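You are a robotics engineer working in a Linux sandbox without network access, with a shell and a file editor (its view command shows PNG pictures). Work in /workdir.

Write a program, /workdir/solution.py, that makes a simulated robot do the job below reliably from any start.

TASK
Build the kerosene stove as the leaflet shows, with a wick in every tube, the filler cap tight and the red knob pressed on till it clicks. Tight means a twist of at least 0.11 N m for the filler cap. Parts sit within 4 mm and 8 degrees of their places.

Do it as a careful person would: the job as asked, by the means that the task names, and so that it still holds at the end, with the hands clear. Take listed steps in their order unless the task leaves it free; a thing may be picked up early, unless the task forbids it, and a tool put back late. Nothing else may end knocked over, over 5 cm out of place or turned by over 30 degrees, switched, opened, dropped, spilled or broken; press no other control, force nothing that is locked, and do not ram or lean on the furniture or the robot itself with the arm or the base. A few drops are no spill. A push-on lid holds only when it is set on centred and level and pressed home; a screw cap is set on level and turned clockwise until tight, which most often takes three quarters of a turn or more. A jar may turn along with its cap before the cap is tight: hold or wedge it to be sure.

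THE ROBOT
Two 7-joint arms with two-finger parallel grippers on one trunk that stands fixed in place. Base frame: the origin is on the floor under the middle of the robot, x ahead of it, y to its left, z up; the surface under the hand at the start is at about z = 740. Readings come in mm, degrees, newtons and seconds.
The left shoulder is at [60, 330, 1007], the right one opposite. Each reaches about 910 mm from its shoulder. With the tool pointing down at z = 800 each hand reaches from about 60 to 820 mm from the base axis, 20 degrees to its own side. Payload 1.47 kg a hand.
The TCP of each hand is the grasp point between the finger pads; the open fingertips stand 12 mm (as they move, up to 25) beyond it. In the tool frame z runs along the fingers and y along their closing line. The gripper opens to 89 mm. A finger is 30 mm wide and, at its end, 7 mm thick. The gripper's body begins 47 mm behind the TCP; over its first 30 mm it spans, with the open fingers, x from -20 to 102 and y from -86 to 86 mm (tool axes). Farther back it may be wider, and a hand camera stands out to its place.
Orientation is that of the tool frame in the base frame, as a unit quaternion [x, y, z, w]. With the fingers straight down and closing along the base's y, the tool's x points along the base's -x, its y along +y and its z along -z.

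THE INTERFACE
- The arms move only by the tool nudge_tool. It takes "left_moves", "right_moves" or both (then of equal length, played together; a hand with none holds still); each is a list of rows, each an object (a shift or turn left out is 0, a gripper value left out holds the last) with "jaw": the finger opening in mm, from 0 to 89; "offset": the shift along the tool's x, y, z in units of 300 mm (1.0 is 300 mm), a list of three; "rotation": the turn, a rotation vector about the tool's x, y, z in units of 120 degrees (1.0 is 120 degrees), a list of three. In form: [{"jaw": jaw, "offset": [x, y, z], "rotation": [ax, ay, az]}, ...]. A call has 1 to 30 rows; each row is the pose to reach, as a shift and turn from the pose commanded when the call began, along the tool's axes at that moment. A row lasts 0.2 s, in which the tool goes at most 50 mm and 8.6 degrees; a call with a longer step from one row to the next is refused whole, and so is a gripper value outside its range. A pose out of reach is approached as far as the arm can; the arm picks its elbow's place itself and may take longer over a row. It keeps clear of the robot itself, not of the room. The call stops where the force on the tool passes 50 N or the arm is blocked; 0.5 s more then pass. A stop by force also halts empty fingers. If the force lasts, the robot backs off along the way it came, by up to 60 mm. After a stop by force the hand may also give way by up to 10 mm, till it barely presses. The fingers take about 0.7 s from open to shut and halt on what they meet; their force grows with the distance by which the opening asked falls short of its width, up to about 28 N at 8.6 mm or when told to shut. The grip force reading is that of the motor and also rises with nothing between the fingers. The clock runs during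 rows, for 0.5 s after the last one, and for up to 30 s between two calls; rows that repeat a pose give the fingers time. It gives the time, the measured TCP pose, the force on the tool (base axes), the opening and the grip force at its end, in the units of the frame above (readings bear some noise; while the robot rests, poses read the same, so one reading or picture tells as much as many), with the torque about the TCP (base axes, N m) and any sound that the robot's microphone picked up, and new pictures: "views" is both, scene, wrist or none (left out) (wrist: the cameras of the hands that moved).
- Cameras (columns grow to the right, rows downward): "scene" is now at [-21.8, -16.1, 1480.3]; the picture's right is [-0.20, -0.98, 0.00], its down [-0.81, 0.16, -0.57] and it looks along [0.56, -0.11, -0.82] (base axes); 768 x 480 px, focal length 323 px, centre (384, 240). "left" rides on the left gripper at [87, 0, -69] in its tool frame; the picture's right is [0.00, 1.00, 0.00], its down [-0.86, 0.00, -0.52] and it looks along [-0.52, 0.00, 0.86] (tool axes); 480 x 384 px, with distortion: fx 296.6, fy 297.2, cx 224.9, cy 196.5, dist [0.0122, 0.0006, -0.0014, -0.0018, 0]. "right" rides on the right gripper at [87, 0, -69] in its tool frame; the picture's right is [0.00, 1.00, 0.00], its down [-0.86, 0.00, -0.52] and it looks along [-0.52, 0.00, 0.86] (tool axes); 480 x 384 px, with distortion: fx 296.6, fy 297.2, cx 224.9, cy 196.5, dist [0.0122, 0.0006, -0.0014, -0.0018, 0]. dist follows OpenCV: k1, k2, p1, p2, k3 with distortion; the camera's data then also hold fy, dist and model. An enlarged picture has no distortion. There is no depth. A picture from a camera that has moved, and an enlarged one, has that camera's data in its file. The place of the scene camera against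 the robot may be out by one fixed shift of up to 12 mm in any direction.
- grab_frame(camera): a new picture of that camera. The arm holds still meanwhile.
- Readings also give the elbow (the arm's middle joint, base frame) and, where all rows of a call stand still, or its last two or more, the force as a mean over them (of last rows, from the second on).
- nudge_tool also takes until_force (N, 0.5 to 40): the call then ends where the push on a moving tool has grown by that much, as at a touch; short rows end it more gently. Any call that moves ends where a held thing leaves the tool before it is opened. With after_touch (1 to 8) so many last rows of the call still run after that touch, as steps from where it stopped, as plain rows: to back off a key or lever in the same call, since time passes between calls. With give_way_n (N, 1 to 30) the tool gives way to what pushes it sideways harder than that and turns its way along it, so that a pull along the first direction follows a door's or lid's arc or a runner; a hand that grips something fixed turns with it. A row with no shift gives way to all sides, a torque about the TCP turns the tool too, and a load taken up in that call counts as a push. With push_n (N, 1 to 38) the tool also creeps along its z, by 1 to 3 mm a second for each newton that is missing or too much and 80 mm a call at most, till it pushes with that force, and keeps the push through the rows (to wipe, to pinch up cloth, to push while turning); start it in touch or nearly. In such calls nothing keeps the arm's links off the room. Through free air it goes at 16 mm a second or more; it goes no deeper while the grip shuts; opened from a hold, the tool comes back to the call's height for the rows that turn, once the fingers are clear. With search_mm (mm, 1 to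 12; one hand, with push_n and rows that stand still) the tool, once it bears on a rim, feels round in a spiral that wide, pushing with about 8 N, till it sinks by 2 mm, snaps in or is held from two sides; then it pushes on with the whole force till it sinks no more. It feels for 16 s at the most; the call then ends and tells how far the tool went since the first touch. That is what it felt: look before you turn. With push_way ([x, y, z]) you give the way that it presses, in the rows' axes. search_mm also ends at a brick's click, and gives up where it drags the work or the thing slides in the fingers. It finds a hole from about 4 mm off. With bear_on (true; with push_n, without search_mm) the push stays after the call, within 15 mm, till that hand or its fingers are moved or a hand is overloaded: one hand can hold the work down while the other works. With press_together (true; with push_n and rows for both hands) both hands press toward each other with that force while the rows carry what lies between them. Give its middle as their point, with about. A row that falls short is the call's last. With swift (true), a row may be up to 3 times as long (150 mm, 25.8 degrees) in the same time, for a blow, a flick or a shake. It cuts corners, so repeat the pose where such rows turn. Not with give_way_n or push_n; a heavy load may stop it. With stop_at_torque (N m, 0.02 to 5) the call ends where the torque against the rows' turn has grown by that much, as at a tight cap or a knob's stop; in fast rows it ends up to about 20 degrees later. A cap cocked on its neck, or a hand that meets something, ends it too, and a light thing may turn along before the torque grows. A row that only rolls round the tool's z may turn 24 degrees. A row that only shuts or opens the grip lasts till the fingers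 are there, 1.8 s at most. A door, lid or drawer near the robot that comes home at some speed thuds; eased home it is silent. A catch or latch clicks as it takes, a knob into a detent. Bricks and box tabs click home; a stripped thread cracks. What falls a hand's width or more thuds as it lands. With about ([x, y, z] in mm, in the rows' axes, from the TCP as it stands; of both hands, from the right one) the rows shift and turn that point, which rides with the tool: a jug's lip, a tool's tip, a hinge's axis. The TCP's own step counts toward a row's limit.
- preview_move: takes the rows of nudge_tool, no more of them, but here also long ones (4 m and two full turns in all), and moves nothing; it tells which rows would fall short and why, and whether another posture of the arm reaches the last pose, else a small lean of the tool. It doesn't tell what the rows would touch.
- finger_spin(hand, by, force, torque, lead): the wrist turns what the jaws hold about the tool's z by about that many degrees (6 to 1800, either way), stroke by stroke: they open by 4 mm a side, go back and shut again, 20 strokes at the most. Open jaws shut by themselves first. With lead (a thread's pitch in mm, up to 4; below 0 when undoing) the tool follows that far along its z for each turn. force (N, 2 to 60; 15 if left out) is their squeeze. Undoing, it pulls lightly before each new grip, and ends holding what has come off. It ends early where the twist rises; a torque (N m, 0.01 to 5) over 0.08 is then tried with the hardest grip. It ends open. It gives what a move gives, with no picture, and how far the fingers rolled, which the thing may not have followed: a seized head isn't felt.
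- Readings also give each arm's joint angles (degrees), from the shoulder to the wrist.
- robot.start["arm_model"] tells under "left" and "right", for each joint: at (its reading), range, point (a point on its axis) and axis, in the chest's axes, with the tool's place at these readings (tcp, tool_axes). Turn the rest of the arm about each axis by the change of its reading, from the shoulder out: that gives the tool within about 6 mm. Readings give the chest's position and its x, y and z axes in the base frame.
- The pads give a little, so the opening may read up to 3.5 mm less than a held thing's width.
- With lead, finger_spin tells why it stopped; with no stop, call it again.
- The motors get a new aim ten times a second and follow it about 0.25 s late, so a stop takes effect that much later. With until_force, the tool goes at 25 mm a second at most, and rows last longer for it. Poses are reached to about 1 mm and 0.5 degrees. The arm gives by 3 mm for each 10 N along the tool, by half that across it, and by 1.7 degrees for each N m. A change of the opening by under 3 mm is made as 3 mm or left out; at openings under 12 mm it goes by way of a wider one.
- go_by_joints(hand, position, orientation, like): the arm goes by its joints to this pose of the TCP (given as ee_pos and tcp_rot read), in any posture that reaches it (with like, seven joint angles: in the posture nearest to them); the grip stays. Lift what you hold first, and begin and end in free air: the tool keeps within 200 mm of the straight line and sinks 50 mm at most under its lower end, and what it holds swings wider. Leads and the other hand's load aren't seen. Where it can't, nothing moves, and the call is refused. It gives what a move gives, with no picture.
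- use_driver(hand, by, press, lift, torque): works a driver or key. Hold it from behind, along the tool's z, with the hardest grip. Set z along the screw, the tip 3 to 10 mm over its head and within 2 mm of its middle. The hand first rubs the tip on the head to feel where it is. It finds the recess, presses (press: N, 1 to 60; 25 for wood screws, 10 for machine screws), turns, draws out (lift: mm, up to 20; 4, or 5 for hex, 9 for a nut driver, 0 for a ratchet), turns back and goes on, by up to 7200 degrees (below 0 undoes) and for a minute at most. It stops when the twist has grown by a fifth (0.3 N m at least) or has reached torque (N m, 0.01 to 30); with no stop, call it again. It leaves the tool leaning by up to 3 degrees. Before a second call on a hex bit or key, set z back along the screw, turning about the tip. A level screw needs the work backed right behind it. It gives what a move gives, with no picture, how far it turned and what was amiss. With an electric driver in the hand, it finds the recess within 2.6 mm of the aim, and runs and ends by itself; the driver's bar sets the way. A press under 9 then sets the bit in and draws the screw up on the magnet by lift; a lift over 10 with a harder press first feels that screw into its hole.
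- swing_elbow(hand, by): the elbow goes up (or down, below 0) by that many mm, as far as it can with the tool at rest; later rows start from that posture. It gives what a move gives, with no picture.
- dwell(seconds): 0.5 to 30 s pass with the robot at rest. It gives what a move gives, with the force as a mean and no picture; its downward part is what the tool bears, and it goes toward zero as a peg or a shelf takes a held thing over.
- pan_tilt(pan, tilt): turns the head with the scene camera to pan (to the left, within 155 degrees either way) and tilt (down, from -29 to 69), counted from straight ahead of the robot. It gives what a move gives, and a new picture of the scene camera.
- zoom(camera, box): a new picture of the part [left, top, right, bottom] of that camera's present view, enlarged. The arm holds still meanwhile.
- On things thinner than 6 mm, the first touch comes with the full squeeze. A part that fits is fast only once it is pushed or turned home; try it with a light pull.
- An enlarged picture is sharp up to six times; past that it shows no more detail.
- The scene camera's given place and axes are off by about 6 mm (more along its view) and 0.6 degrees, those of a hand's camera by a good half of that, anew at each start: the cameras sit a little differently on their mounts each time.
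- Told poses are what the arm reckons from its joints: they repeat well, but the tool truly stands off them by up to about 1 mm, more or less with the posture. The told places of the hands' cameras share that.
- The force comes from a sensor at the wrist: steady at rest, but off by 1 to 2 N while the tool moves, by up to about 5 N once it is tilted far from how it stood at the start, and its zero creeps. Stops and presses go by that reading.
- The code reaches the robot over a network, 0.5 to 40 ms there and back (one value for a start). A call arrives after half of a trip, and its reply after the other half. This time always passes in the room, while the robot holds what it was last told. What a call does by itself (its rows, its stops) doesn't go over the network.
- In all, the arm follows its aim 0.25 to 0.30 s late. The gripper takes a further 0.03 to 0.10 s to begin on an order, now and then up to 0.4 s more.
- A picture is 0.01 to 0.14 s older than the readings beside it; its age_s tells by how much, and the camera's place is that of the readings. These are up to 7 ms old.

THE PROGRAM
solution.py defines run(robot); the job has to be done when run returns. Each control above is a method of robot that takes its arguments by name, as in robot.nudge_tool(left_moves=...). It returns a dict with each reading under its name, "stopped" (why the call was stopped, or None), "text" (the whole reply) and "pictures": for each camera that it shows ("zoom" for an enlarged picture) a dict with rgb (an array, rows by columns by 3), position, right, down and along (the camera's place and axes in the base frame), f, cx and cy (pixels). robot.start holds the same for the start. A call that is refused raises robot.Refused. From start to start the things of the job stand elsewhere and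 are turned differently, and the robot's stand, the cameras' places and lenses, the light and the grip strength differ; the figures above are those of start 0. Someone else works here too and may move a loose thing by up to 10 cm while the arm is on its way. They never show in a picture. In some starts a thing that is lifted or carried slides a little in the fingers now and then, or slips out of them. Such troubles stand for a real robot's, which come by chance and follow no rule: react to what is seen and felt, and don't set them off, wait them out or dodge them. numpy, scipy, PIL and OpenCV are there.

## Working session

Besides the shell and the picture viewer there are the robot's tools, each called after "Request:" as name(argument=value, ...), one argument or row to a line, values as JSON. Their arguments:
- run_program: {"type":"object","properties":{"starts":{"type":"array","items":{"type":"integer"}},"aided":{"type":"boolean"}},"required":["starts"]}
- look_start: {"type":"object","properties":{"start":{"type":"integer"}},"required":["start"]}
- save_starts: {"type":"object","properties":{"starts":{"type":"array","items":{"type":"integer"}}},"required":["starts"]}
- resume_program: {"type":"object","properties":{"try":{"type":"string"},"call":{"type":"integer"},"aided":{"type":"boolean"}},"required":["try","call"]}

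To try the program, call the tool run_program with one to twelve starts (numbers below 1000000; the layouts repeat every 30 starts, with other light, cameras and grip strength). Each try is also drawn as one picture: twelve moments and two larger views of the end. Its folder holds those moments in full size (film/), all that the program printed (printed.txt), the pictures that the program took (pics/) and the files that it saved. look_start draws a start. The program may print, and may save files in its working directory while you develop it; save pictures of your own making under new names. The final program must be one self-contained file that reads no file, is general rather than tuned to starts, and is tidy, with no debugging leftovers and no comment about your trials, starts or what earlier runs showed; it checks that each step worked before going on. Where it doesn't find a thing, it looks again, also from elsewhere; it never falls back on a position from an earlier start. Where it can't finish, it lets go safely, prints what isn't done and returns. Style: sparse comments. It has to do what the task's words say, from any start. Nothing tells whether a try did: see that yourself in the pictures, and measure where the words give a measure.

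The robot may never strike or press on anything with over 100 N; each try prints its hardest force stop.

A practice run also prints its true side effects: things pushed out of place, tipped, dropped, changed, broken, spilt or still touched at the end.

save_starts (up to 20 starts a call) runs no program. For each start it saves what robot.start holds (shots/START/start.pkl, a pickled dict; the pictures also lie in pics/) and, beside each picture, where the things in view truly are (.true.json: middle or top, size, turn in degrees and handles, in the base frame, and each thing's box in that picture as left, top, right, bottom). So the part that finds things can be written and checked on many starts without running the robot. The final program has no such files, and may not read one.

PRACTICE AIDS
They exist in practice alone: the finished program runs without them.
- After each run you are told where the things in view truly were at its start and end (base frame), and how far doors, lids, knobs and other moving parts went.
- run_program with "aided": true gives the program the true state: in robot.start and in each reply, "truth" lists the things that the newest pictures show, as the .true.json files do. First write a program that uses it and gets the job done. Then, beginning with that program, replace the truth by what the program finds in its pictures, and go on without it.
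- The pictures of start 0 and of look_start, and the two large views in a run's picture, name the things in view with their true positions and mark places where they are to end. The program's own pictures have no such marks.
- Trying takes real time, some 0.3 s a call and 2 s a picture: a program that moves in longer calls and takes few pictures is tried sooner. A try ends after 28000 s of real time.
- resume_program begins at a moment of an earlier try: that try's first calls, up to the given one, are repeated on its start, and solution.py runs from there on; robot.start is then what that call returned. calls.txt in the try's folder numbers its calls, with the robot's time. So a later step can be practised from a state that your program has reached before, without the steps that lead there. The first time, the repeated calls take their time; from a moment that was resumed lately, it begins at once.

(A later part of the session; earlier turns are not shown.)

```bash
cd /workdir && cat src/10_shapes.py && cat dev/tr.sh dev/lg.sh && dev/tr.sh 022_start114 14 260
```

```text
# ---------------------------------------------------------------- shapes

def circle(x, y, radius, z, count):
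    angle = (np.arange(count) + 0.5) * 2 * np.pi / count
    cos, sin = np.cos(angle), np.sin(angle)
    return np.stack([x + radius * cos, y + radius * sin, z + 0 * cos], 1), np.stack([-sin, cos, 0 * cos], 1)


def segment(start, end, count):
    start, way = np.array(start, float), np.subtract(end, start)
    return start + np.outer((np.arange(count) + 0.5) / count, way), np.tile(way / norm(way), (count, 1))


class Shape:
    """Upright tubes (x, y, radius, bore, bottom, top) and the edges that show in a picture:
    rims (x, y, radius, z), the sides of walls (x, y, radius, bottom, top) and lines (start, end).
    Holes is the size of the dots on a perforated one."""

    def __init__(self, tubes=(), rims=(), walls=(), lines=(), holes=0.0):
        self.tubes, self.rims, self.walls, self.lines = list(tubes), list(rims), list(walls), list(lines)
        self.holes = holes

    def __add__(self, other):
        return Shape(self.tubes + other.tubes, self.rims + other.rims, self.walls + other.walls,
                     self.lines + other.lines)

    def around(self, radius, angles):
        """Copies of a round shape on a circle."""
        spots = [polar(radius, angle) for angle in angles]
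        return Shape(*([spot + row[2:] for spot in spots for row in rows]
                       for rows in (self.tubes, self.rims, self.walls)))

    def moved(self, x, y, z):
        """A round shape in another place."""
        return Shape([(x, y, r, bore, bottom + z, top + z) for _, _, r, bore, bottom, top in self.tubes],
                     [(x, y, r, height + z) for _, _, r, height in self.rims],
                     [(x, y, r, bottom + z, top + z) for _, _, r, bottom, top in self.walls])

    def edges(self, eye, spacing):
        """Points and tangents of the edges that the shape does not hide from the eye."""
        def count(length, least):
            return int(np.clip(length / spacing, least, 90))

        curves = [circle(x, y, r, z, count(2 * np.pi * r, 8)) for x, y, r, z in self.rims]
        curves += [segment(a, b, count(norm(np.subtract(a, b)), 1)) for a, b in self.lines]
        for x, y, r, bottom, top in self.walls:
            toward = np.degrees(np.arctan2(eye[1] - y, eye[0] - x))
            half = np.degrees(np.arccos(min(1, r / np.hypot(eye[0] - x, eye[1] - y))))
            for dx, dy in (polar(r, toward + half), polar(r, toward - half)):
                curves.append(segment((x + dx, y + dy, bottom), (x + dx, y + dy, top), count(top - bottom, 2)))
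        points, tangents = (np.vstack(rows) for rows in zip(*curves))
        shown = ~self.hides(points, eye)
        return points[shown], tangents[shown]

    def hides(self, points, eye, grow=-0.2):
        if not self.tubes:
            return np.zeros(len(points), bool)
        x, y, radius, bore, bottom, top = np.array(self.tubes, float).T
        ray = eye - points
        length = norm(ray)[:, None]
        dx, dy, dz = (ray / length + 1e-9).T[..., None]
        px, py, pz = points[:, :1] - x, points[:, 1:2] - y, points[:, 2:]
        low, high = np.sort([(bottom - grow - pz) / dz, (top + grow - pz) / dz], 0)
        low, high = np.maximum(low, 0), np.minimum(high, length)
        a, b, c = dx * dx + dy * dy, px * dx + py * dy, px * px + py * py

        def inside(r):
            root = np.sqrt(np.maximum(b * b - a * (c - r * r), 0))
            return np.maximum(np.minimum((root - b) / a, high) - np.maximum((-root - b) / a, low), 0)

        return (inside(radius + grow) - inside(np.maximum(bore - grow, 0)) * (bore > 0) > 0.3).any(1)

    def distance(self, points):
        if not self.tubes:
            return np.full(len(points), np.inf)
        x, y, radius, bore, bottom, top = np.array(self.tubes, float).T
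        off = np.hypot(points[:, :1] - x, points[:, 1:2] - y)
        across = np.maximum(off - radius, np.where(bore > 0, bore - off, -np.inf))
        along = np.maximum(bottom - points[:, 2:], points[:, 2:] - top)
        return np.where((across > 0) & (along > 0), np.hypot(across, along), np.maximum(across, along)).min(1)

    def lowest(self, pose):
        ends = carry(pose, [[(x, y, bottom), (x, y, top)] for x, y, _, _, bottom, top in self.tubes])
        return (ends[..., 2].min(1) - np.array(self.tubes)[:, 2] * norm(pose[2, :2])).min()

    def cloud(self):
        """Points on the surface, for keeping clear of it."""
        rings = [segment(a, b, int(norm(np.subtract(a, b)) / 6) + 1)[0] for a, b in self.lines]
        for x, y, radius, bore, bottom, top in self.tubes:
            profile = [(r, top) for r in np.arange(radius, bore - 0.1, -9)] + [(bore, top)]
            profile += [(radius, z) for z in np.arange(top - 12, bottom, -12)] + [(radius, bottom)] * (bottom == 0)
            rings += [circle(x, y, r, z, int(np.clip(2.5 * r, 1, 20 + 0.8 * r)))[0] for r, z in profile]
        return np.vstack(rings)


def tube(radius, bottom, top, bore=0.0, rims=(), wall=None):
    return Shape([(0, 0, radius, bore, bottom, top)], [(0, 0) + rim for rim in rims],
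                 [(0, 0, radius) + wall] if wall else [])


def sleeve(radius, height, wall, holes=0.0):
    bore = radius - wall
    rims = [(0, 0, r, z) for r in (radius, bore) for z in (height, 0)]
    return Shape([(0, 0, radius, bore, 0, height)], rims, [(0, 0, radius, 0, height)], holes=holes)


def fins(angles):
    shape = Shape()
    for angle in angles:
        corners = carry(turn(z=angle), [[69.5, -3, 26], [103.3, -3, 26], [103.3, 3, 26], [69.5, 3, 26]])
        shape += Shape(lines=zip(corners, np.roll(corners, 1, 0)))
        for radius in range(72, 103, 4):
            shape += tube(2.8, 0, 26).around(radius, [angle])
    return shape


WICK_CIRCLE, RIM_CIRCLE = 44.0, 94.0
TUBE_ANGLES, SOCKET_ANGLES, NECK_ANGLE = range(0, 360, 36), (60, 180, 300), 120

TANK = (tube(110.5, 0, 52, rims=[(111.2, 52)]) + tube(107, 52, 55) + tube(68.3, 55, 63, rims=[(68.3, 63)])
        + tube(53, 63, 71, rims=[(53.1, 71)]) + tube(26.5, 71, 79, rims=[(26.5, 79)])
        + tube(7.8, 71, 100, 6.0, [(7.7, 100), (5.6, 99)], (74, 98)).around(WICK_CIRCLE, TUBE_ANGLES)
        + tube(11, 55, 84, 8, [(10.9, 84), (7.6, 83.3)], (62, 82)).around(RIM_CIRCLE, SOCKET_ANGLES)
        + (tube(10.8, 61, 71, 7.9, [(10.8, 71), (7.9, 71)]) + tube(14, 55, 61, rims=[(14, 61)])
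           ).around(RIM_CIRCLE, [NECK_ANGLE])
        + (tube(8, 55, 65, rims=[(8, 65)], wall=(57, 64)) + tube(3.5, 65, 75, wall=(66, 73))).around(RIM_CIRCLE, [0]))
KNOB = (tube(13, 0, 13, rims=[(13, 0)], wall=(1, 12)) + tube(11.6, 21, 23, rims=[(11.6, 23)])
        + tube(13.8, 13, 21, rims=[(13.8, 13), (13.8, 21)], wall=(13.5, 20.5)))
KNOB_HOLE = tube(13, 0, 21, rims=[(4, 0)])
CAP = tube(15.1, 0, 16, rims=[(15.05, 16), (15.2, 0)], wall=(1, 14))
CAP_HOLE = tube(15.1, 0, 16, rims=[(11.8, 0)])
WICK = tube(5, 0, 52.4, rims=[(4.4, 52.4), (4.9, 2)], wall=(2, 51))
WICK_HOLDER = tube(11.2, 0, 18.4, rims=[(11.2, 18.4), (11.2, 0)], wall=(1, 17))
LEG_PIN = tube(7, 0, 125) + tube(3.9, 125, 131.5, wall=(126, 131.5)) + tube(1.5, 131.5, 138, rims=[(1.5, 138)])
LEG = LEG_PIN + Shape(rims=[(0, 0, 6.8, 125), (0, 0, 7, 1)], walls=[(0, 0, 7, 2, 124)])
LEG_HOLDER = tube(13.2, 0, 30, rims=[(13.2, 30), (13.2, 0)], wall=(1, 29))
INNER, OUTER, SHIELD = sleeve(31.5, 85, 2.5, 4.5), sleeve(58, 100, 2.5, 4.5), sleeve(73.5, 115, 2.3)
SPREADER = tube(35, 8, 10.4, rims=[(35, 10.4)]) + tube(26, 0, 8) + tube(8.8, 10.4, 25, 0, [(8.6, 25)], (12, 24))
RING = (tube(107.6, 0, 2.3, 65.9, [(107.6, 2), (66.1, 0)]) + tube(69.4, 2.3, 15.2, 65.7, [(69.4, 15.2), (65.7, 15.2)])
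        + Shape(rims=[polar(RIM_CIRCLE, a) + (5, 2) for a in (0, 120, 240)]) + fins((60, 180, 300)))


def sheet(lines):
    """Lines (across, up, across, up) on the leaflet, which leans back from its foot."""
    return Shape(lines=[carry(turn(y=30), [[0, a, b], [0, c, d]]) for a, b, c, d in lines])


LEAFLET = sheet([(-210, up, 210, up) for up in (1, 95, 183, 270, 300)] + [(y, 0, y, 300) for y in (-210, 210)]
                + [(101, 8, 101, 270), (0, 95, 0, 270), (-101, 95, -101, 270), (-52, 8, -52, 95)])
LEAFLET_BULK = (sheet([(-212, up, 212, up) for up in range(0, 306, 8)])
                + Shape(lines=[([x, y, 0], [x, y, min(x, 300 - x) * 1.73]) for y in (-212, 212)
                               for x in range(10, 300, 10)]))


LINK_RADIUS = 65.0


def fingertip(width):
    """How far the fingertips stand beyond the TCP."""
    return np.sqrt(55 ** 2 - (width / 2 - 10) ** 2) - 30.7


@functools.lru_cache(maxsize=256)
def hand_boxes(width):
    """The hand as boxes in the tool frame: their middles and half sizes."""
    tip, inner = fingertip(width), width / 2
    knuckle = 56 + width / 3
    finger = [(15.7, inner, inner + 6.5, tip - 40, tip), (8, inner, inner + 13, tip - 45, tip - 7),
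              (12, inner, inner + 22, tip - 53, tip - 38), (19, 0, knuckle - 14, tip - 64, tip - 48),
              (19, 0, knuckle, tip - 95, tip - 58)]
    boxes = [(-x, x, side * y0, side * y1, z0, z1) for x, y0, y1, z0, z1 in finger for side in (1, -1)]
    boxes += [(-37, 37, -52, 52, -170, -56), (-57, -30, -25, 25, -125, -78), (72, 111, -15, 15, -104, -61),
              (30, 95, -10, 10, -135, -90), (-52, 52, -52, 52, -300, -150)]
    bounds = np.array(boxes, float).reshape(-1, 3, 2)
    return bounds.mean(2), np.abs(bounds[..., 1] - bounds[..., 0]) / 2


def hand_distance(pose, width, points):
    middle, half = hand_boxes(round(width))
    local = carry(inverse(pose), points)
    local = local[(local > (middle - half).min(0) - 25).all(1) & (local < (middle + half).max(0) + 25).all(1)]
    outside = np.abs(local[:, None] - middle) - half
    return (norm(np.maximum(outside, 0)) + np.minimum(outside.max(2), 0)).min(initial=25)


def hand_hides(pose, width, points, eye):
    middle, half = hand_boxes(round(width))
    local, eye = carry(inverse(pose), points), carry(inverse(pose), eye)
    apart = (np.abs(eye - middle) > half + 12).any(1)
    middle, half = middle[apart], half[apart] + 0.5
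    ray = (eye - local + 1e-9)[:, None]
    near, far = np.sort([(middle - half - local[:, None]) / ray, (middle + half - local[:, None]) / ray], 0)
    return (np.minimum(far.min(2), 1) - np.maximum(near.max(2), 0) > 0.01).any(1)

#!/bin/bash
# show the lines before each trouble: tr.sh run nlines
bash dev/lg.sh runs/$1 | grep -v 'elbow\|untwist\|near\|settle\|tank q' | grep -B${2:-6} TROUBLE | cut -c1-${3:-170}
#!/bin/bash
d=${1:-$(ls -d runs/* | tail -1)}; sed 's/  */ /g; s/, /,/g; s/stopped in row [0-9]* ([a-z]* hand): the force on the tool changed[^"]*/TOUCH/' $d/log.txt | cut -c1-230bash: dev/tr.sh: Permission denied
```

```bash
cd /workdir && dev/tr.sh 022_start121 10 220
```

```text
bash: dev/tr.sh: Permission denied
```

```bash
cd /workdir && chmod +x dev/*.sh && dev/tr.sh 022_start114 12 230; echo ======; dev/tr.sh 022_start121 10 220
```

```text
 play3 t 371.0 r [394.3,-78.5,834.6] y-150 l1 F [-0.1,0.0,0.0] Tz 0.01 w 34.4 q [25,2,11,138,0,38,6] b38 e [ 0. -0.1 -0.4] 
 play7 t 372.9 r [394.7,-78.4,874.5] y-150 l1 F [0.3,-0.3,-0.1] Tz 0.0 w 34.4 q [25,-2,11,136,0,45,5] b46 e [0.4 0.1 0.1] 
 fit7 seated q 0.63 [('r',163,0.65),('s',139,0.6)] at [393.86 -78.09 805.01] d [0.03 0.16 0.01] rot [0.3 0.2 0. ] lean 0.4 sd [0.22 0.18 0.31 0.31 0.33]
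==== filler cap go 0 t 373 cpu 122
plan filler cap cost 5.3 right slant 0 0 wind 178 182 open 46 level 4 stopover False cpu 123
 preview every row is in reach
 travel right at 874 2 2 to [293.8 103.47 803.46]
 play13 t 378.9 r [293.9,103.1,803.3] y-120 l0 F [0.3,-0.4,-0.1] Tz 0.01 w 46.2 q [40,19,21,123,-11,39,9] b39 e [ 0.1 -0.4 -0.2] 
 fit8 refit q 0.77 [('r',166,0.76),('s',59,0.8)] at [294.92 104.8 739.95] d [ 1.02 1.11 -1.44] rot [-0.2 0.1 0. ] lean 0.0 sd [0.38 0.35 0.17 0.1 0.1 ]
 play3 t 380.7 r [294.4,104.4,802.1] y-120 l0 F [0.1,-0.5,-0.1] Tz 0.0 w 46.2 q [40,20,21,122,-11,39,9] b39 e [-0.5 -0.4 0.1] 
 play9 t 383.0 r [295.0,104.7,772.2] y-120 l0 F [-0.1,-0.7,1.2] Tz 0.0 w 46.2 q [41,23,20,122,-14,35,11] b34 e [ 0.1 -0.1 4.2] ["TOUCH"]
 play6 t 384.8 r [294.9,104.6,802.0] y-120 l0 F [-0.2,-0.2,-0.1] Tz 0.0 w 46.2 q [40,20,21,122,-11,39,9] b39 e [-0. -0.2 -0. ] 
TROUBLE the fingers met something on the way to the filler cap
--
 play7 t 1035.0 r [495.3,-150.4,947.8] y-170 l0 F [0.4,0.0,0.3] Tz 0.0 w 11.8 q [-9,1,31,118,0,60,12] b60 e [-0.3 -0.5 0.3] 
 fit114 seated q 0.58 [('r',233,0.61),('s',303,0.56)] at [486.03 -95.05 803.33] d [-0.39 -0.72 0.33] rot [-0. 0.3 0. ] lean 0.3 sd [0.16 0.18 0.14 0.07 0.07]
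==== heat shield go 0 t 1035 cpu 231
plan heat shield cost 19.8 right slant 18 22 wind 137 135 open 20 level 101 stopover False cpu 235
 preview every row is in reach
 travel right at 948 2 2 to [ 732.6 -411.37 906.05]
 play16 t 1044.9 r [732.6,-411.4,906.8] y130 l19 F [0.7,-0.3,0.4] Tz -0.04 w 20.0 q [-11,37,12,78,-27,57,60] b51 e [ 0. -0. 0.7] 
 fit115 refit q 0.82 [('r',282,0.8),('s',335,0.85)] at [ 666.96 -461.03 746.21] d [ 0.78 -0.31 0.06] rot [-0.1 -0.1 0. ] lean 5.2 sd [0.29 0.3 0.14 0.06 0.07]
 play3 t 1046.6 r [733.6,-411.3,906.8] y130 l19 F [0.5,-0.1,0.4] Tz -0.03 w 20.0 q [-10,37,12,77,-27,58,60] b51 e [0.4 0. 0.7] 
 play10 t 1049.2 r [730.1,-410.9,870.7] y130 l19 F [0.5,-0.1,0.6] Tz -0.03 w 20.0 q [-10,39,11,81,-28,53,62] b47 e [0.2 0.1 0.5] 
 play3 t 1050.8 r [730.3,-411.0,870.7] y130 l19 F [1.2,-0.6,0.5] Tz 0.0 w 3.7 q [-10,39,11,81,-28,53,62] b47 e [0.4 0. 0.5] 
 play5 t 1052.4 r [730.8,-411.2,916.0] y130 l19 F [0.6,-0.2,0.2] Tz -0.03 w 0.0 q [-10,36,11,78,-27,58,60] b52 e [ 0.9 -0.2 0.8] ['stopped in row 5 (right hand): the held thing left the tool; the commanded pose is now the measured
TROUBLE the heat shield slipped out of the fingers
======
 play5 t 544.9 l [472.3,18.4,911.7] y9 l13 F [-0.5,0.6,0.6] Tz 0.01 w 10.1 q [31,18,1,101,9,69,-141] b68 e [ 0.3 -0.9 4.5] ["TOUCH"]
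lowered to 38.5 peck 0 off [ 0.29 -0.93]
 play5 t 546.4 l [472.1,18.3,918.0] y9 l13 F [-0.3,0.3,0.0] Tz 0.0 w 10.1 q [31,18,1,100,9,70,-141] b68 e [-0.2 -0.1 -0.2] 
 fit76 held q 0.80 [('l',85,0.82),('s',40,0.76)] at [468.6 15.72 856.01] d [0.18 0.21 0.18] rot [ 0. -0.2 0. ] lean 0.7 sd [0.43 0.13 0.63 0.14 0.27]
 play5 t 549.4 l [472.2,19.2,917.9] y10 l13 F [-0.3,0.1,0.1] Tz -0.01 w 10.1 q [31,18,1,100,9,71,-141] b69 e [-0.1 -0.3 -0.1] 
 play5 t 550.9 l [472.8,18.2,911.7] y9 l13 F [-0.2,0.6,0.7] Tz 0.01 w 10.1 q [31,19,1,100,9,70,-141] b68 e [ 0.5 -1.3 4.7] ["TOUCH"]
lowered to 38.7 peck 0 off [ 0.55 -1.28]
 play5 t 552.5 l [472.7,17.7,918.2] y9 l13 F [-0.5,0.4,0.0] Tz 0.0 w 10.1 q [31,18,2,100,9,70,-141] b69 e [-0.1 -0.5 0.2] 
 fit79 held q 0.77 [('l',88,0.81),('s',42,0.69)] at [468.61 15.51 856.43] d [-0.45 0.13 0.22] rot [-0.1 0.1 -0. ] lean 0.4 sd [0.43 0.13 0.62 0.14 0.27]
 play5 t 555.4 l [472.3,18.8,917.5] y9 l13 F [-0.4,0.3,-0.1] Tz 0.01 w 10.1 q [31,19,2,99,9,71,-140] b70 e [-0.2 -0.1 -0.3] 
TROUBLE the wick does not go onto its seat
--
 play26 t 918.0 r [330.9,-370.5,1150.1] y90 l0 F [0.9,0.9,-1.2] Tz -0.01 w 12.0 q [-53,-42,24,117,17,101,58] b82 e [ 0.9 -0.5 0.1] 
 preview every row is in reach
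 travel right at 1150 2 2 to [ 389.97 -129.63 931.22]
 play23 t 924.9 r [389.9,-129.7,931.2] y180 l0 F [1.0,0.7,-1.3] Tz -0.01 w 30.0 q [17,-14,13,137,3,56,28] b56 e [-0.1 -0.1 -0. ] 
 fit160 refit q 0.69 [('r',122,0.6),('s',120,0.79)] at [ 390.53 -128.82 749. ] d [-0.17 0.99 -0.01] rot [0.1 0.2 0. ] lean 0.0 sd [0.51 0.38 0.2 0.07 0.1 ]
 play3 t 926.7 r [389.9,-128.6,931.3] y180 l0 F [1.0,0.9,-1.4] Tz 0.0 w 30.0 q [17,-14,13,137,3,56,28] b56 e [-0.6 0.3 0.1] 
 play14 t 930.0 r [390.5,-128.9,876.4] y180 l0 F [1.1,1.0,-1.4] Tz -0.01 w 30.0 q [16,-8,14,142,2,46,29] b46 e [ 0. -0. 0.2] 
 play3 t 931.4 r [390.5,-128.9,876.4] y180 l0 F [1.2,1.0,-1.4] Tz -0.01 w 14.1 q [16,-8,14,142,2,46,29] b46 e [ 0. -0. 0.2] 
 play6 t 933.2 r [390.2,-129.2,928.2] y180 l0 F [1.2,1.0,-1.6] Tz -0.02 w 14.1 q [16,-13,13,137,3,55,28] b56 e [-0.3 -0.3 -0. ] 
spin cost 4.6 rise 0.0 spin 180
TROUBLE there is no free way for the right hand
```

```bash
cd /workdir && grep -n "BOARD\b.*=" src/00_head.py; cat dev/fm.py; python3 dev/fm.py 3 1.0 022_start114 8; dev/lg.sh runs/022_start114 | grep -A22 "TROUBLE the fingers met" | cut -c1-200; ls runs/022_start114 | head; ls runs/022_start114/film
```

```text
17:BOARD = TABLE + 9.0
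import sys,cv2,numpy as np,glob,os
# usage: fm.py cols scale run fitnumbers...   (or run:number)
cols,s,run=int(sys.argv[1]),float(sys.argv[2]),sys.argv[3]
ims=[]
for n in sys.argv[4:]:
    r=run
    if ':' in n: r,n=n.split(':')
    d=sorted(glob.glob(f'/workdir/runs/{r}*')+glob.glob(f'/workdir/runs/*_start{r}'))[-1]
    f=glob.glob(f'{d}/fit{int(n):03d}_*.jpg')[0]
    im=cv2.resize(cv2.imread(f),None,fx=s,fy=s,interpolation=cv2.INTER_AREA)
    cv2.putText(im,r+' '+os.path.basename(f)[:-4],(3,12),0,.45,(0,255,255),1); ims.append(im)
H=max(i.shape[0] for i in ims);W=max(i.shape[1] for i in ims)
M=np.zeros(((len(ims)+cols-1)//cols*H,cols*W,3),np.uint8)
for k,i in enumerate(ims): M[k//cols*H:k//cols*H+i.shape[0],k%cols*W:k%cols*W+i.shape[1]]=i
cv2.imwrite('/workdir/view/a.png',M)
TROUBLE the fingers met something on the way to the filler cap
==== filler cap go 1 t 385 cpu 124
 play9 t 387.9 r [295.0,104.6,857.0] y-120 l0 F [0.0,0.0,0.2] Tz 0.0 w 46.2 q [38,13,23,120,-7,46,7] b47 e [ 0.1 -0.2 -0. ] 
 travel right at 1150 2 2 to [ 330. -370. 1150.]
 play30 t 394.6 r [329.5,-365.3,1149.8] y92 l0 F [0.3,-0.2,0.3] Tz 0.0 w 46.2 q [-7,-36,0,118,0,97,80] b82 e [-0.1 -0.3 -0.2] 
 play3 t 395.8 r [329.9,-370.5,1150.0] y90 l0 F [0.0,0.0,0.1] Tz 0.0 w 46.2 q [-8,-36,0,118,0,97,81] b82 e [-0.1 -0.5 0. ] 
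 travel left at 1150 2 2 to [ 208.89 71.53 1047.75]
 play22 t 402.8 l [252.4,176.7,1150.9] y107 l0 F [0.8,-0.1,-0.6] Tz -0.01 w 88.8 q [59,-42,-11,121,-7,100,-23] b80 e [ 0.6 -0.7 0.9] 
 play19 t 407.2 l [209.1,70.9,1048.3] y21 l0 F [0.6,-0.3,0.2] Tz 0.0 w 88.8 q [87,-38,-20,134,-12,82,-85] b80 e [ 0.2 -0.6 0.5] 
 travel left at 1048 2 2 to [ 355.6 35.34 1047.75]
 play19 t 411.9 l [356.0,34.4,1048.5] y131 l0 F [0.5,0.1,0.3] Tz 0.0 w 88.8 q [63,-12,-16,116,-3,75,0] b76 e [ 0.4 -0.9 0.7] 
 travel left at 1048 2 2 to [ 339.44 185.58 1047.75]
 play19 t 416.5 l [339.2,184.9,1048.2] y-119 l0 F [0.7,-0.4,0.0] Tz 0.0 w 88.8 q [40,-32,-9,132,-5,79,94] b79 e [-0.2 -0.7 0.4] 
 travel left at 1150 2 2 to [ 330. 370. 1150.]
 play14 t 420.0 l [329.8,369.3,1150.6] y-90 l0 F [1.1,-0.1,0.1] Tz 0.0 w 88.8 q [26,-40,-19,118,-12,100,98] b82 e [-0.2 -0.7 0.6] 
 untwist t 421.5 l [330.2,369.8,1150.3] y-90 l0 F [0.6,-0.2,0.0] Tz -0.01 w 88.8 q [-9,-36,0,118,0,97,81] b82 e [0. 0. 0.] 
noted bench mem ['VmHWM:\t 443472 kB\n']
plan filler cap cost 5.2 right slant 0 0 wind 98 102 open 46 level 4 stopover False cpu 130
 preview every row is in reach
 travel right at 1150 2 2 to [294.94 104.81 802.02]
 play26 t 431.7 r [295.1,104.4,801.7] y160 l0 F [0.0,-0.1,0.3] Tz 0.0 w 46.2 q [28,22,34,122,-19,40,95] b39 e [ 0.2 -0.4 -0.3] 
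 fit9 refit q 0.74 [('r',166,0.74),('s',59,0.75)] at [295.31 104. 739.94] d [ 0.39 -0.79 -0.01] rot [ 0. 0. -0.] lean 0.0 sd [0.32 0.4 0.17 0.1 0.09]
 play3 t 433.5 r [295.1,104.4,801.8] y160 l0 F [0.0,-0.2,0.2] Tz 0.01 w 46.2 q [28,22,34,122,-19,40,95] b39 e [-0.2 0.4 -0.2] 
calls.txt
dump.pkl
film
film.png
fit001_refit.jpg
fit003_tank.jpg
fit004_held.jpg
fit006_tank.jpg
fit007_seated.jpg
fit008_refit.jpg
00_0s.png
01_34s.png
02_80s.png
03_152s.png
04_208s.png
05_326s.png
06_407s.png
07_566s.png
08_702s.png
09_866s.png
10_1190s.png
11_1320s.png
```

```bash
cd /workdir && dev/lg.sh runs/022_start121 | grep -A25 "TROUBLE there is no free" | cut -c1-200; dev/lg.sh runs/022_start121 | grep -B30 "TROUBLE there is no free" | grep "====\|plan"
```

```text
TROUBLE there is no free way for the right hand
==== leg go 1 t 933 cpu 203
 play3 t 944.0 l [329.8,370.0,1149.2] y-90 l0 F [-0.1,0.0,-0.2] Tz -0.01 w 29.6 q [-19,-36,6,118,4,98,76] b82 e [-0.2 0. -0.8] 
 play9 t 947.1 r [390.5,-129.1,983.3] y180 l0 F [1.0,1.0,-1.6] Tz -0.01 w 14.1 q [16,-17,13,131,4,65,27] b65 e [ 0. -0.2 0.1] 
 travel right at 1150 2 2 to [ 330. -370. 1150.]
 play22 t 952.2 r [329.4,-369.9,1150.3] y90 l0 F [0.8,1.1,-1.7] Tz -0.01 w 14.1 q [-9,-36,0,118,0,97,80] b82 e [-0.6 0.1 0.3] 
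spin cost 5.6 rise 0.0 spin 180
 travel right at 1150 2 3 to [567.94 76.43 967.22]
 play29 t 960.9 r [567.7,76.0,966.9] y-172 l0 F [1.1,0.9,-1.7] Tz -0.01 w 14.1 q [28,39,17,62,-11,79,35] b79 e [-0.2 -0.4 -0.3] 
 fit161 tank q 0.75 [('r',382,0.76)] at [474.73 62.48 740.82] d [-0.23 -0.17 0.82] rot [ 0. -0. 0.9] lean 0.0 sd [0.39 0.44 0.3 0. 0. ]
 fit162 tank q 0.85 [('s',285,0.87)] at [475.33 62.61 740.63] d [0.6 0.13 0.63] rot [ 0. -0. -0.8] lean 0.0 sd [0.76 1.03 0.72 0. 0. ]
 near 0.74 far 0.72
 fit163 held q 0.74 [('r',190,0.81),('s',78,0.56)] at [568.6 76.16 839.4 ] d [ 0.88 0.41 -0.28] rot [-0.3 0.8 0. ] lean 0.9 sd [0.33 0.14 0.31 0.09 0.19]
 play5 t 963.5 r [564.4,76.6,967.2] y-171 l1 F [1.0,1.1,-1.7] Tz -0.01 w 14.1 q [28,37,17,65,-11,77,35] b77 e [-0.5 0.1 -0.3] 
 play5 t 965.1 r [564.3,76.8,956.3] y-171 l1 F [0.8,1.2,-1.7] Tz 0.0 w 14.1 q [27,37,17,67,-11,75,35] b75 e [-0.6 0.3 -0.2] 
 play9 t 967.3 r [564.3,76.6,952.8] y-171 l1 F [0.9,1.1,-0.8] Tz -0.02 w 14.1 q [27,37,17,67,-11,75,35] b75 e [-0.6 0.1 4.3] ["TOUCH"]
lowered to 30.3 peck 0 off [-0.61 0.11]
 play3 t 968.5 r [564.3,76.2,956.4] y-171 l1 F [0.8,1.0,-1.7] Tz -0.02 w 14.1 q [27,37,17,67,-11,75,35] b75 e [-0. -0.4 -0.1] 
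 play3 t 969.6 r [564.3,76.2,956.2] y-171 l1 F [0.9,1.0,-1.7] Tz -0.01 w 14.1 q [27,37,17,67,-11,75,35] b75 e [ 0.7 -0.1 -0.3] 
 play9 t 971.6 r [563.9,76.6,952.8] y-171 l1 F [0.6,1.1,-0.8] Tz -0.01 w 14.1 q [27,37,17,68,-11,74,35] b74 e [0.3 0.3 4.3] ["TOUCH"]
lowered to 30.3 peck 1 off [0.27 0.32]
 play3 t 972.8 r [563.7,75.7,956.1] y-171 l1 F [0.8,0.9,-1.8] Tz -0.01 w 14.1 q [27,37,17,68,-11,74,35] b74 e [-0.2 -0.9 -0.4] 
 play3 t 974.0 r [566.5,76.0,956.0] y-170 l1 F [0.8,1.2,-1.7] Tz -0.01 w 14.1 q [27,38,17,66,-11,76,34] b75 e [ 0.3 -0.7 -0.5] 
 play9 t 976.3 r [566.0,76.4,948.1] y-170 l1 F [1.5,1.7,-1.7] Tz 0.0 w 14.1 q [27,38,17,67,-11,74,34] b74 e [-0.2 -0.3 -0.4] 
 play11 t 979.1 r [566.3,76.2,922.6] y-170 l1 F [2.1,3.0,1.1] Tz 0.0 w 14.1 q [27,38,17,71,-11,70,35] b70 e [ 0.1 -0.5 1.1] 
lowered to 0.1 peck 2 off [ 0.1 -0.5]
==== leg go 0 t 909 cpu 190
plan leg cost 5.1 right slant 0 0 wind 149 150 open 30 level 103 stopover False cpu 192
```

View /workdir/view/a.png

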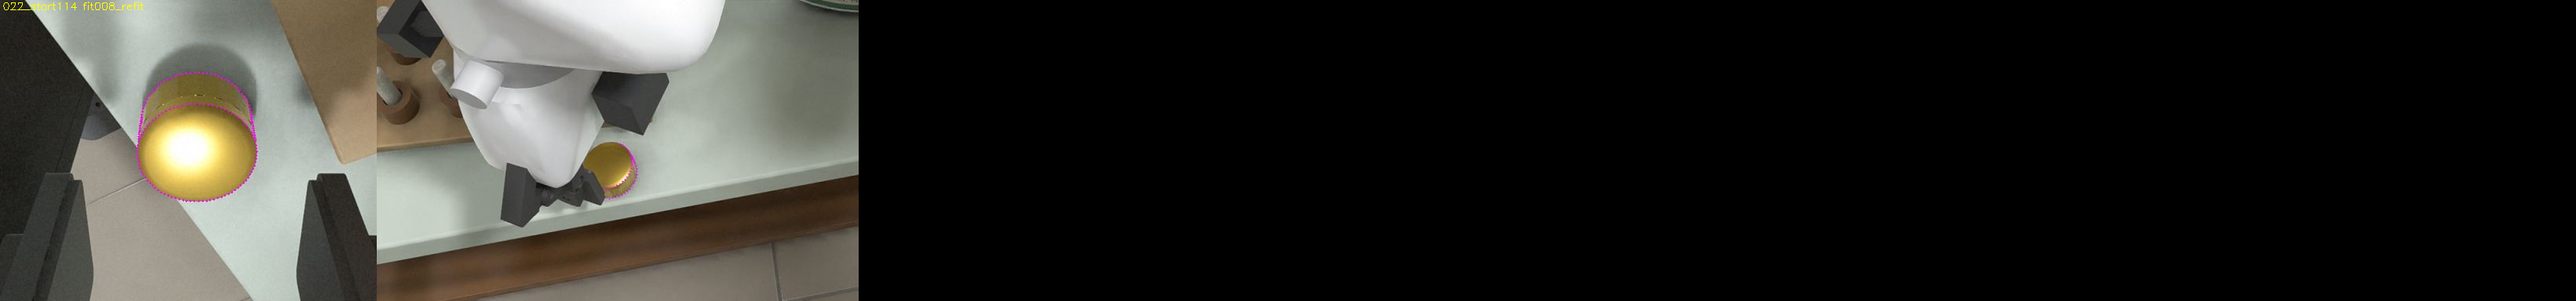

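```bash
cd /workdir && dev/lg.sh runs/022_start129 | grep -v 'elbow\|untwist\|settle\|tank q' | grep -n -m1 -B9 -A3 TROUBLE | cut -c1-200; dev/lg.sh runs/022_start129 | grep "====\|TROUBLE\|examined" | cut -c1-150 | head -50; grep -il "slipped" runs/*/printed.txt
```

```text
130- fit11 seated q 0.56 [('l',151,0.57),('s',127,0.56)] at [629.63 10.48 804.39] d [ 0.74 -0.64 -0.61] rot [-0.4 0.4 0. ] lean 0.5 sd [0.39 0.16 0.2 0.33 0.37]
131-==== filler cap go 0 t 290 cpu 86
132-plan filler cap cost 12.1 right slant 22 22 wind 136 170 open 46 level 4 stopover False cpu 90
133- travel left at 1150 2 2 to [ 330. 370. 1150.]
134- play24 t 300.5 l [329.5,370.6,1149.6] y-90 l0 F [-0.1,0.0,-0.3] Tz 0.0 w 34.3 q [8,-37,-9,118,-6,98,89] b82 e [-0.5 0.6 -0.4] 
135- preview every row is in reach
136- travel right at 1150 2 2 to [550.39 -1.03 807.84]
137- play26 t 306.4 r [550.2,-1.6,807.7] y170 l22 F [-0.1,-0.7,-0.2] Tz 0.05 w 45.5 q [20,29,17,111,-47,34,83] b23 e [-0.2 -0.6 -0.1] 
138- fit12 refit q 0.00 [('r',162,0.0),('s',14,0.0)] at [556.91 -2.37 740. ] d [-0. 0.03 -1.72] rot [0.2 0. 0. ] lean 0.0 sd [1.5 1.5 0.2 0.1 0.1]
139:TROUBLE the filler cap is not where it was
140-==== filler cap go 1 t 306 cpu 91
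141- play9 t 310.0 r [551.2,-0.8,862.6] y170 l22 F [0.2,-0.5,0.0] Tz 0.02 w 45.5 q [18,23,21,110,-40,39,77] b30 e [ 0.8 0.2 -0.2] 
142- travel right at 1150 2 2 to [ 330. -370. 1150.]
==== None go 0 t 14 cpu 1
 examined red knob q 0.66 [724.32 142.49 752.74]
 examined filler cap q 0.84 [556.91 -2.37 749.72]
==== red knob go 0 t 182 cpu 52
==== filler cap go 0 t 290 cpu 86
TROUBLE the filler cap is not where it was
==== filler cap go 1 t 306 cpu 91
 examined filler cap q 0.84 [599.35 66.9 748.88]
TROUBLE the filler cap slipped out of the fingers
==== filler cap go 2 t 401 cpu 112
 examined filler cap q 0.21 [852.39 -33.31 750.21]
 examined filler cap q 0.23 [590.24 248.46 749.86]
 examined filler cap q 0.21 [547.56 250.38 755.63]
 examined filler cap q 0.27 [732.55 50.78 825.84]
 examined filler cap q 0.22 [590.01 248.67 750.26]
 examined filler cap q 0.21 [548.68 251.11 749.38]
 examined filler cap q 0.22 [588. 250. 752.54]
 examined filler cap q 0.27 [590.86 293.07 743.87]
 examined filler cap q 0.34 [ 642.65 -183.18 747.41]
 examined filler cap q 0.23 [589.35 249.1 744.84]
 examined filler cap q 0.24 [548.33 250.81 750.23]
 examined filler cap q 0.23 [590.43 248.55 749.82]
 examined filler cap q 0.23 [548.54 251.22 749.28]
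 examined filler cap q 0.33 [ 550.67 -180.93 757.53]
 examined filler cap q 0.24 [548.51 251.13 749.59]
 examined filler cap q 0.22 [588.76 251.18 752.31]
TROUBLE no filler cap is to be seen
==== filler cap go 3 t 1382 cpu 777
 examined filler cap q 0.26 [587.46 254.55 755.03]
 examined filler cap q 0.22 [548.8 294.63 756.57]
 examined filler cap q 0.32 [839.87 -19.15 742.38]
 examined filler cap q 0.38 [ 553.47 -179.26 745.63]
TROUBLE no hand can bring the filler cap to its place
==== filler cap go 4 t 1599 cpu 918
 examined filler cap q 0.24 [590. 248.09 749.87]
 examined filler cap q 0.19 [547.9 250.43 755.49]
 examined filler cap q 0.22 [592.35 414.38 748.85]
 examined filler cap q 0.25 [730.57 50.57 827.97]
 examined filler cap q 0.22 [683.63 37.9 874.39]
 examined filler cap q 0.22 [702.56 50.79 849.34]
 examined filler cap q 0.23 [545.52 249.48 757.61]
 examined filler cap q 0.20 [590.4 250.19 748.79]
 examined filler cap q 0.22 [550.93 291.89 749.73]
 examined filler cap q 0.29 [ 552.09 -181.67 754.59]
 examined filler cap q 0.28 [587.82 255.05 756.05]
 examined filler cap q 0.23 [548.96 250.36 749.83]
 examined filler cap q 0.23 [593.49 290.93 752.29]
 examined filler cap q 0.27 [587.75 255.32 754.59]
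 examined filler cap q 0.29 [ 642.11 -180.63 754.97]
 examined filler cap q 0.29 [587.77 254.94 754.62]
runs/021_start85/printed.txt
runs/022_start114/printed.txt
runs/022_start129/printed.txt
```

```bash
cd /workdir && dev/lg.sh runs/022_start122 | grep -v 'elbow\|untwist\|settle\|tank q' | awk '/==== heat shield/{p=1} /==== leg/{p=0} p' | grep -v "^ play3" | cut -c1-190 | head -60
```

```text
==== heat shield go 0 t 803 cpu 164
plan heat shield cost 18.3 right slant 17 12 wind 297 297 open 20 level 101 stopover False cpu 169
 preview every row is in reach
 travel right at 949 2 2 to [ 568.77 -390.59 911.43]
 play17 t 812.9 r [568.1,-390.3,912.5] y-70 l17 F [0.9,0.0,0.0] Tz 0.03 w 20.0 q [-32,20,23,100,5,70,-121] b68 e [-0.7 0.3 1.1] 
 fit132 refit q 0.73 [('r',277,0.74),('s',306,0.72)] at [ 623.37 -352.24 745.91] d [-1.08 0.79 0.09] rot [-0.1 0. 0. ] lean 5.1 sd [0.28 0.23 0.17 0.06 0.06]
 play10 t 817.0 r [565.3,-386.8,876.8] y-70 l17 F [0.8,-0.1,-0.3] Tz 0.02 w 20.0 q [-31,22,22,104,5,65,-121] b63 e [-0.1 0.7 1. ] 
 play5 t 819.9 r [564.8,-387.0,921.8] y-70 l17 F [0.8,0.0,-2.0] Tz 0.02 w 3.5 q [-32,19,23,100,5,72,-121] b69 e [-0.6 0.5 1. ] 
spin cost 15.4 rise 0.0 spin 230
 travel right at 1060 2 2 to [ 501.82 3.27 1060.4 ]
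 play19 t 824.6 r [501.3,3.8,1060.7] y-26 l12 F [0.6,0.0,-2.0] Tz 0.0 w 3.5 q [3,25,40,73,-5,91,-112] b80 e [-0.5 0.5 0.3] 
 near 0.74 far 0.74
 fit135 held q 0.74 [('r',259,0.81),('s',261,0.67)] at [528.69 67.78 933.09] d [-1.17 -2.49 -0.19] rot [-0.8 -0.2 0. ] lean 0.9 sd [0.1 0.14 0.23 0.06 0.06]
 play5 t 827.6 r [503.2,4.4,1060.1] y-25 l12 F [0.7,-0.3,-2.1] Tz -0.01 w 3.5 q [3,26,41,73,-5,91,-112] b79 e [-0. 0.7 0.3] 
 play21 t 832.3 r [502.5,3.6,967.5] y-25 l12 F [1.0,-0.2,-2.1] Tz 0.0 w 3.5 q [0,26,40,88,-5,76,-114] b73 e [-0.7 -0.1 0.7] 
 near 0.79 far 0.80
 fit138 held q 0.79 [('r',213,0.78),('s',259,0.81)] at [528.66 69.68 838.47] d [-0.03 0.6 -1.94] rot [ 0.1 0.2 -0. ] lean 0.3 sd [0.11 0.14 0.33 0.06 0.06]
 play5 t 835.4 r [502.5,3.6,969.0] y-25 l12 F [0.8,-0.1,-2.0] Tz 0.0 w 3.5 q [0,26,40,88,-5,76,-114] b73 e [0. 0.5 0.3] 
 play9 t 837.8 r [502.5,3.7,936.6] y-26 l13 F [0.8,0.1,0.3] Tz 0.01 w 3.2 q [0,26,39,93,-5,70,-114] b68 e [0. 0.6 0.9] 
 play9 t 840.1 r [502.5,4.1,931.1] y-26 l13 F [0.4,0.8,4.1] Tz 0.0 w 3.5 q [0,27,39,93,-5,69,-114] b67 e [0. 1. 3.4] 
 play4 t 841.2 r [502.0,4.5,931.5] y-26 l13 F [1.0,0.3,0.9] Tz -0.05 w 3.5 q [0,27,39,93,-5,69,-114] b67 e [-0.5 1.4 8.8] ["TOUCH"]
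lowered to 7.8 peck 0 off [-0.49 1.39]
 play9 t 845.4 r [504.3,2.2,933.1] y-26 l12 F [1.1,0.0,0.0] Tz -0.07 w 3.5 q [0,27,39,92,-6,70,-114] b68 e [ 0.6 -0.3 5.4] ["TOUCH"]
lowered to 9.4 peck 1 off [ 0.64 -0.35]
 play9 t 849.1 r [501.3,3.8,934.3] y-26 l12 F [0.8,-0.2,-0.8] Tz -0.03 w 3.2 q [1,27,39,92,-6,71,-113] b69 e [-0. 0.1 6.6] ["TOUCH"]
lowered to 10.6 peck 2 off [-0.02 0.12]
 play9 t 852.9 r [503.1,4.1,934.1] y-26 l12 F [0.8,-0.1,-1.2] Tz -0.02 w 3.5 q [0,27,39,92,-6,70,-113] b68 e [-0.5 0.3 6.4] ["TOUCH"]
lowered to 10.4 peck 3 off [-0.46 0.26]
 play9 t 856.8 r [501.4,2.2,934.0] y-26 l12 F [0.7,0.1,-1.2] Tz 0.01 w 3.5 q [0,26,39,93,-5,70,-114] b68 e [-0. -0.2 6.3] ["TOUCH"]
lowered to 10.3 peck 4 off [-0.01 -0.18]
 play9 t 860.8 r [502.4,4.3,933.9] y-26 l12 F [0.8,0.0,-1.3] Tz -0.01 w 3.5 q [0,27,39,92,-6,70,-114] b68 e [ 0. -0.1 6.2] ["TOUCH"]
lowered to 10.2 peck 5 off [ 0.01 -0.11]
 play9 t 864.6 r [502.7,1.6,933.8] y-26 l12 F [1.0,-0.1,-1.3] Tz -0.02 w 3.5 q [0,27,39,93,-5,70,-114] b68 e [ 0.1 -0.2 6.1] ["TOUCH"]
lowered to 10.1 peck 6 off [ 0.12 -0.22]
 play17 t 868.6 r [503.3,1.6,1061.9] y-26 l12 F [0.8,-0.1,-2.0] Tz 0.0 w 3.5 q [2,25,40,73,-4,90,-112] b79 e [0.6 0. 0.2] 
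 near 0.73 far 0.73
 fit141 held q 0.73 [('r',264,0.78),('s',251,0.67)] at [525.07 69.64 934.4 ] d [-5.7 2.31 1.44] rot [1.2 2.8 0. ] lean 3.0 sd [0.1 0.14 0.21 0.06 0.06]
 play5 t 871.6 r [502.2,3.9,1060.2] y-26 l9 F [0.8,0.2,-1.9] Tz 0.01 w 3.5 q [3,23,40,76,-6,88,-112] b82 e [ 0.1 0.3 -0.3] 
 near 0.71 far 0.71
 fit144 held q 0.71 [('r',258,0.75),('s',261,0.67)] at [529.94 69.46 932.95] d [ 0.17 -0.55 0.15] rot [-0.1 0.1 -0. ] lean 0.0 sd [0.1 0.14 0.22 0.06 0.05]
 play5 t 874.6 r [502.2,3.9,1060.2] y-26 l9 F [0.8,0.3,-1.9] Tz 0.01 w 3.5 q [3,23,40,76,-6,88,-112] b82 e [ 0.1 -0. -0. ] 
 play21 t 879.3 r [502.3,4.3,967.6] y-26 l9 F [0.6,0.0,-1.9] Tz 0.0 w 3.5 q [1,24,39,91,-6,73,-113] b71 e [0.2 0.4 0.4] 
 near 0.81 far 0.81
 fit147 held q 0.81 [('r',213,0.83),('s',256,0.8)] at [529.81 70.01 838.61] d [-0.23 0.15 -1.74] rot [-0. 0.2 -0. ] lean 0.2 sd [0.1 0.14 0.3 0.06 0.06]
 play5 t 882.3 r [501.8,3.9,968.7] y-26 l9 F [0.7,0.0,-1.5] Tz 0.01 w 3.5 q [1,23,39,91,-6,73,-113] b72 e [ 0.5 0.3 -0.2] 
 play9 t 884.9 r [501.3,4.1,936.3] y-26 l9 F [0.0,0.0,-0.1] Tz 0.05 w 3.2 q [1,24,39,95,-7,68,-113] b67 e [0. 0.5 0.4] 
 play9 t 887.2 r [502.0,3.7,928.7] y-26 l9 F [1.0,-0.8,0.1] Tz -0.03 w 3.5 q [1,25,39,96,-7,66,-113] b65 e [0.7 0.1 0.8] 
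 play4 t 888.6 r [501.7,3.9,923.0] y-26 l9 F [0.8,0.1,-2.0] Tz 0.01 w 3.5 q [1,25,39,96,-7,66,-113] b65 e [0.4 0.3 0.1] 
lowered to -0.9 peck 0 off [0.41 0.28]
 play7 t 891.9 r [501.2,3.6,957.5] y-26 l9 F [0.9,-0.1,-0.2] Tz 0.01 w 11.9 q [1,23,39,93,-6,71,-113] b70 e [-0. 0.1 0.5] 
 near 0.72 far 0.72
 fit150 seated q 0.72 [('r',210,0.66),('s',253,0.77)] at [529.83 69.86 794.83] d [-0.04 0.36 -0.17] rot [-0. -0.1 0. ] lean 0.2 sd [0.19 0.16 0.14 0.06 0.07]
```

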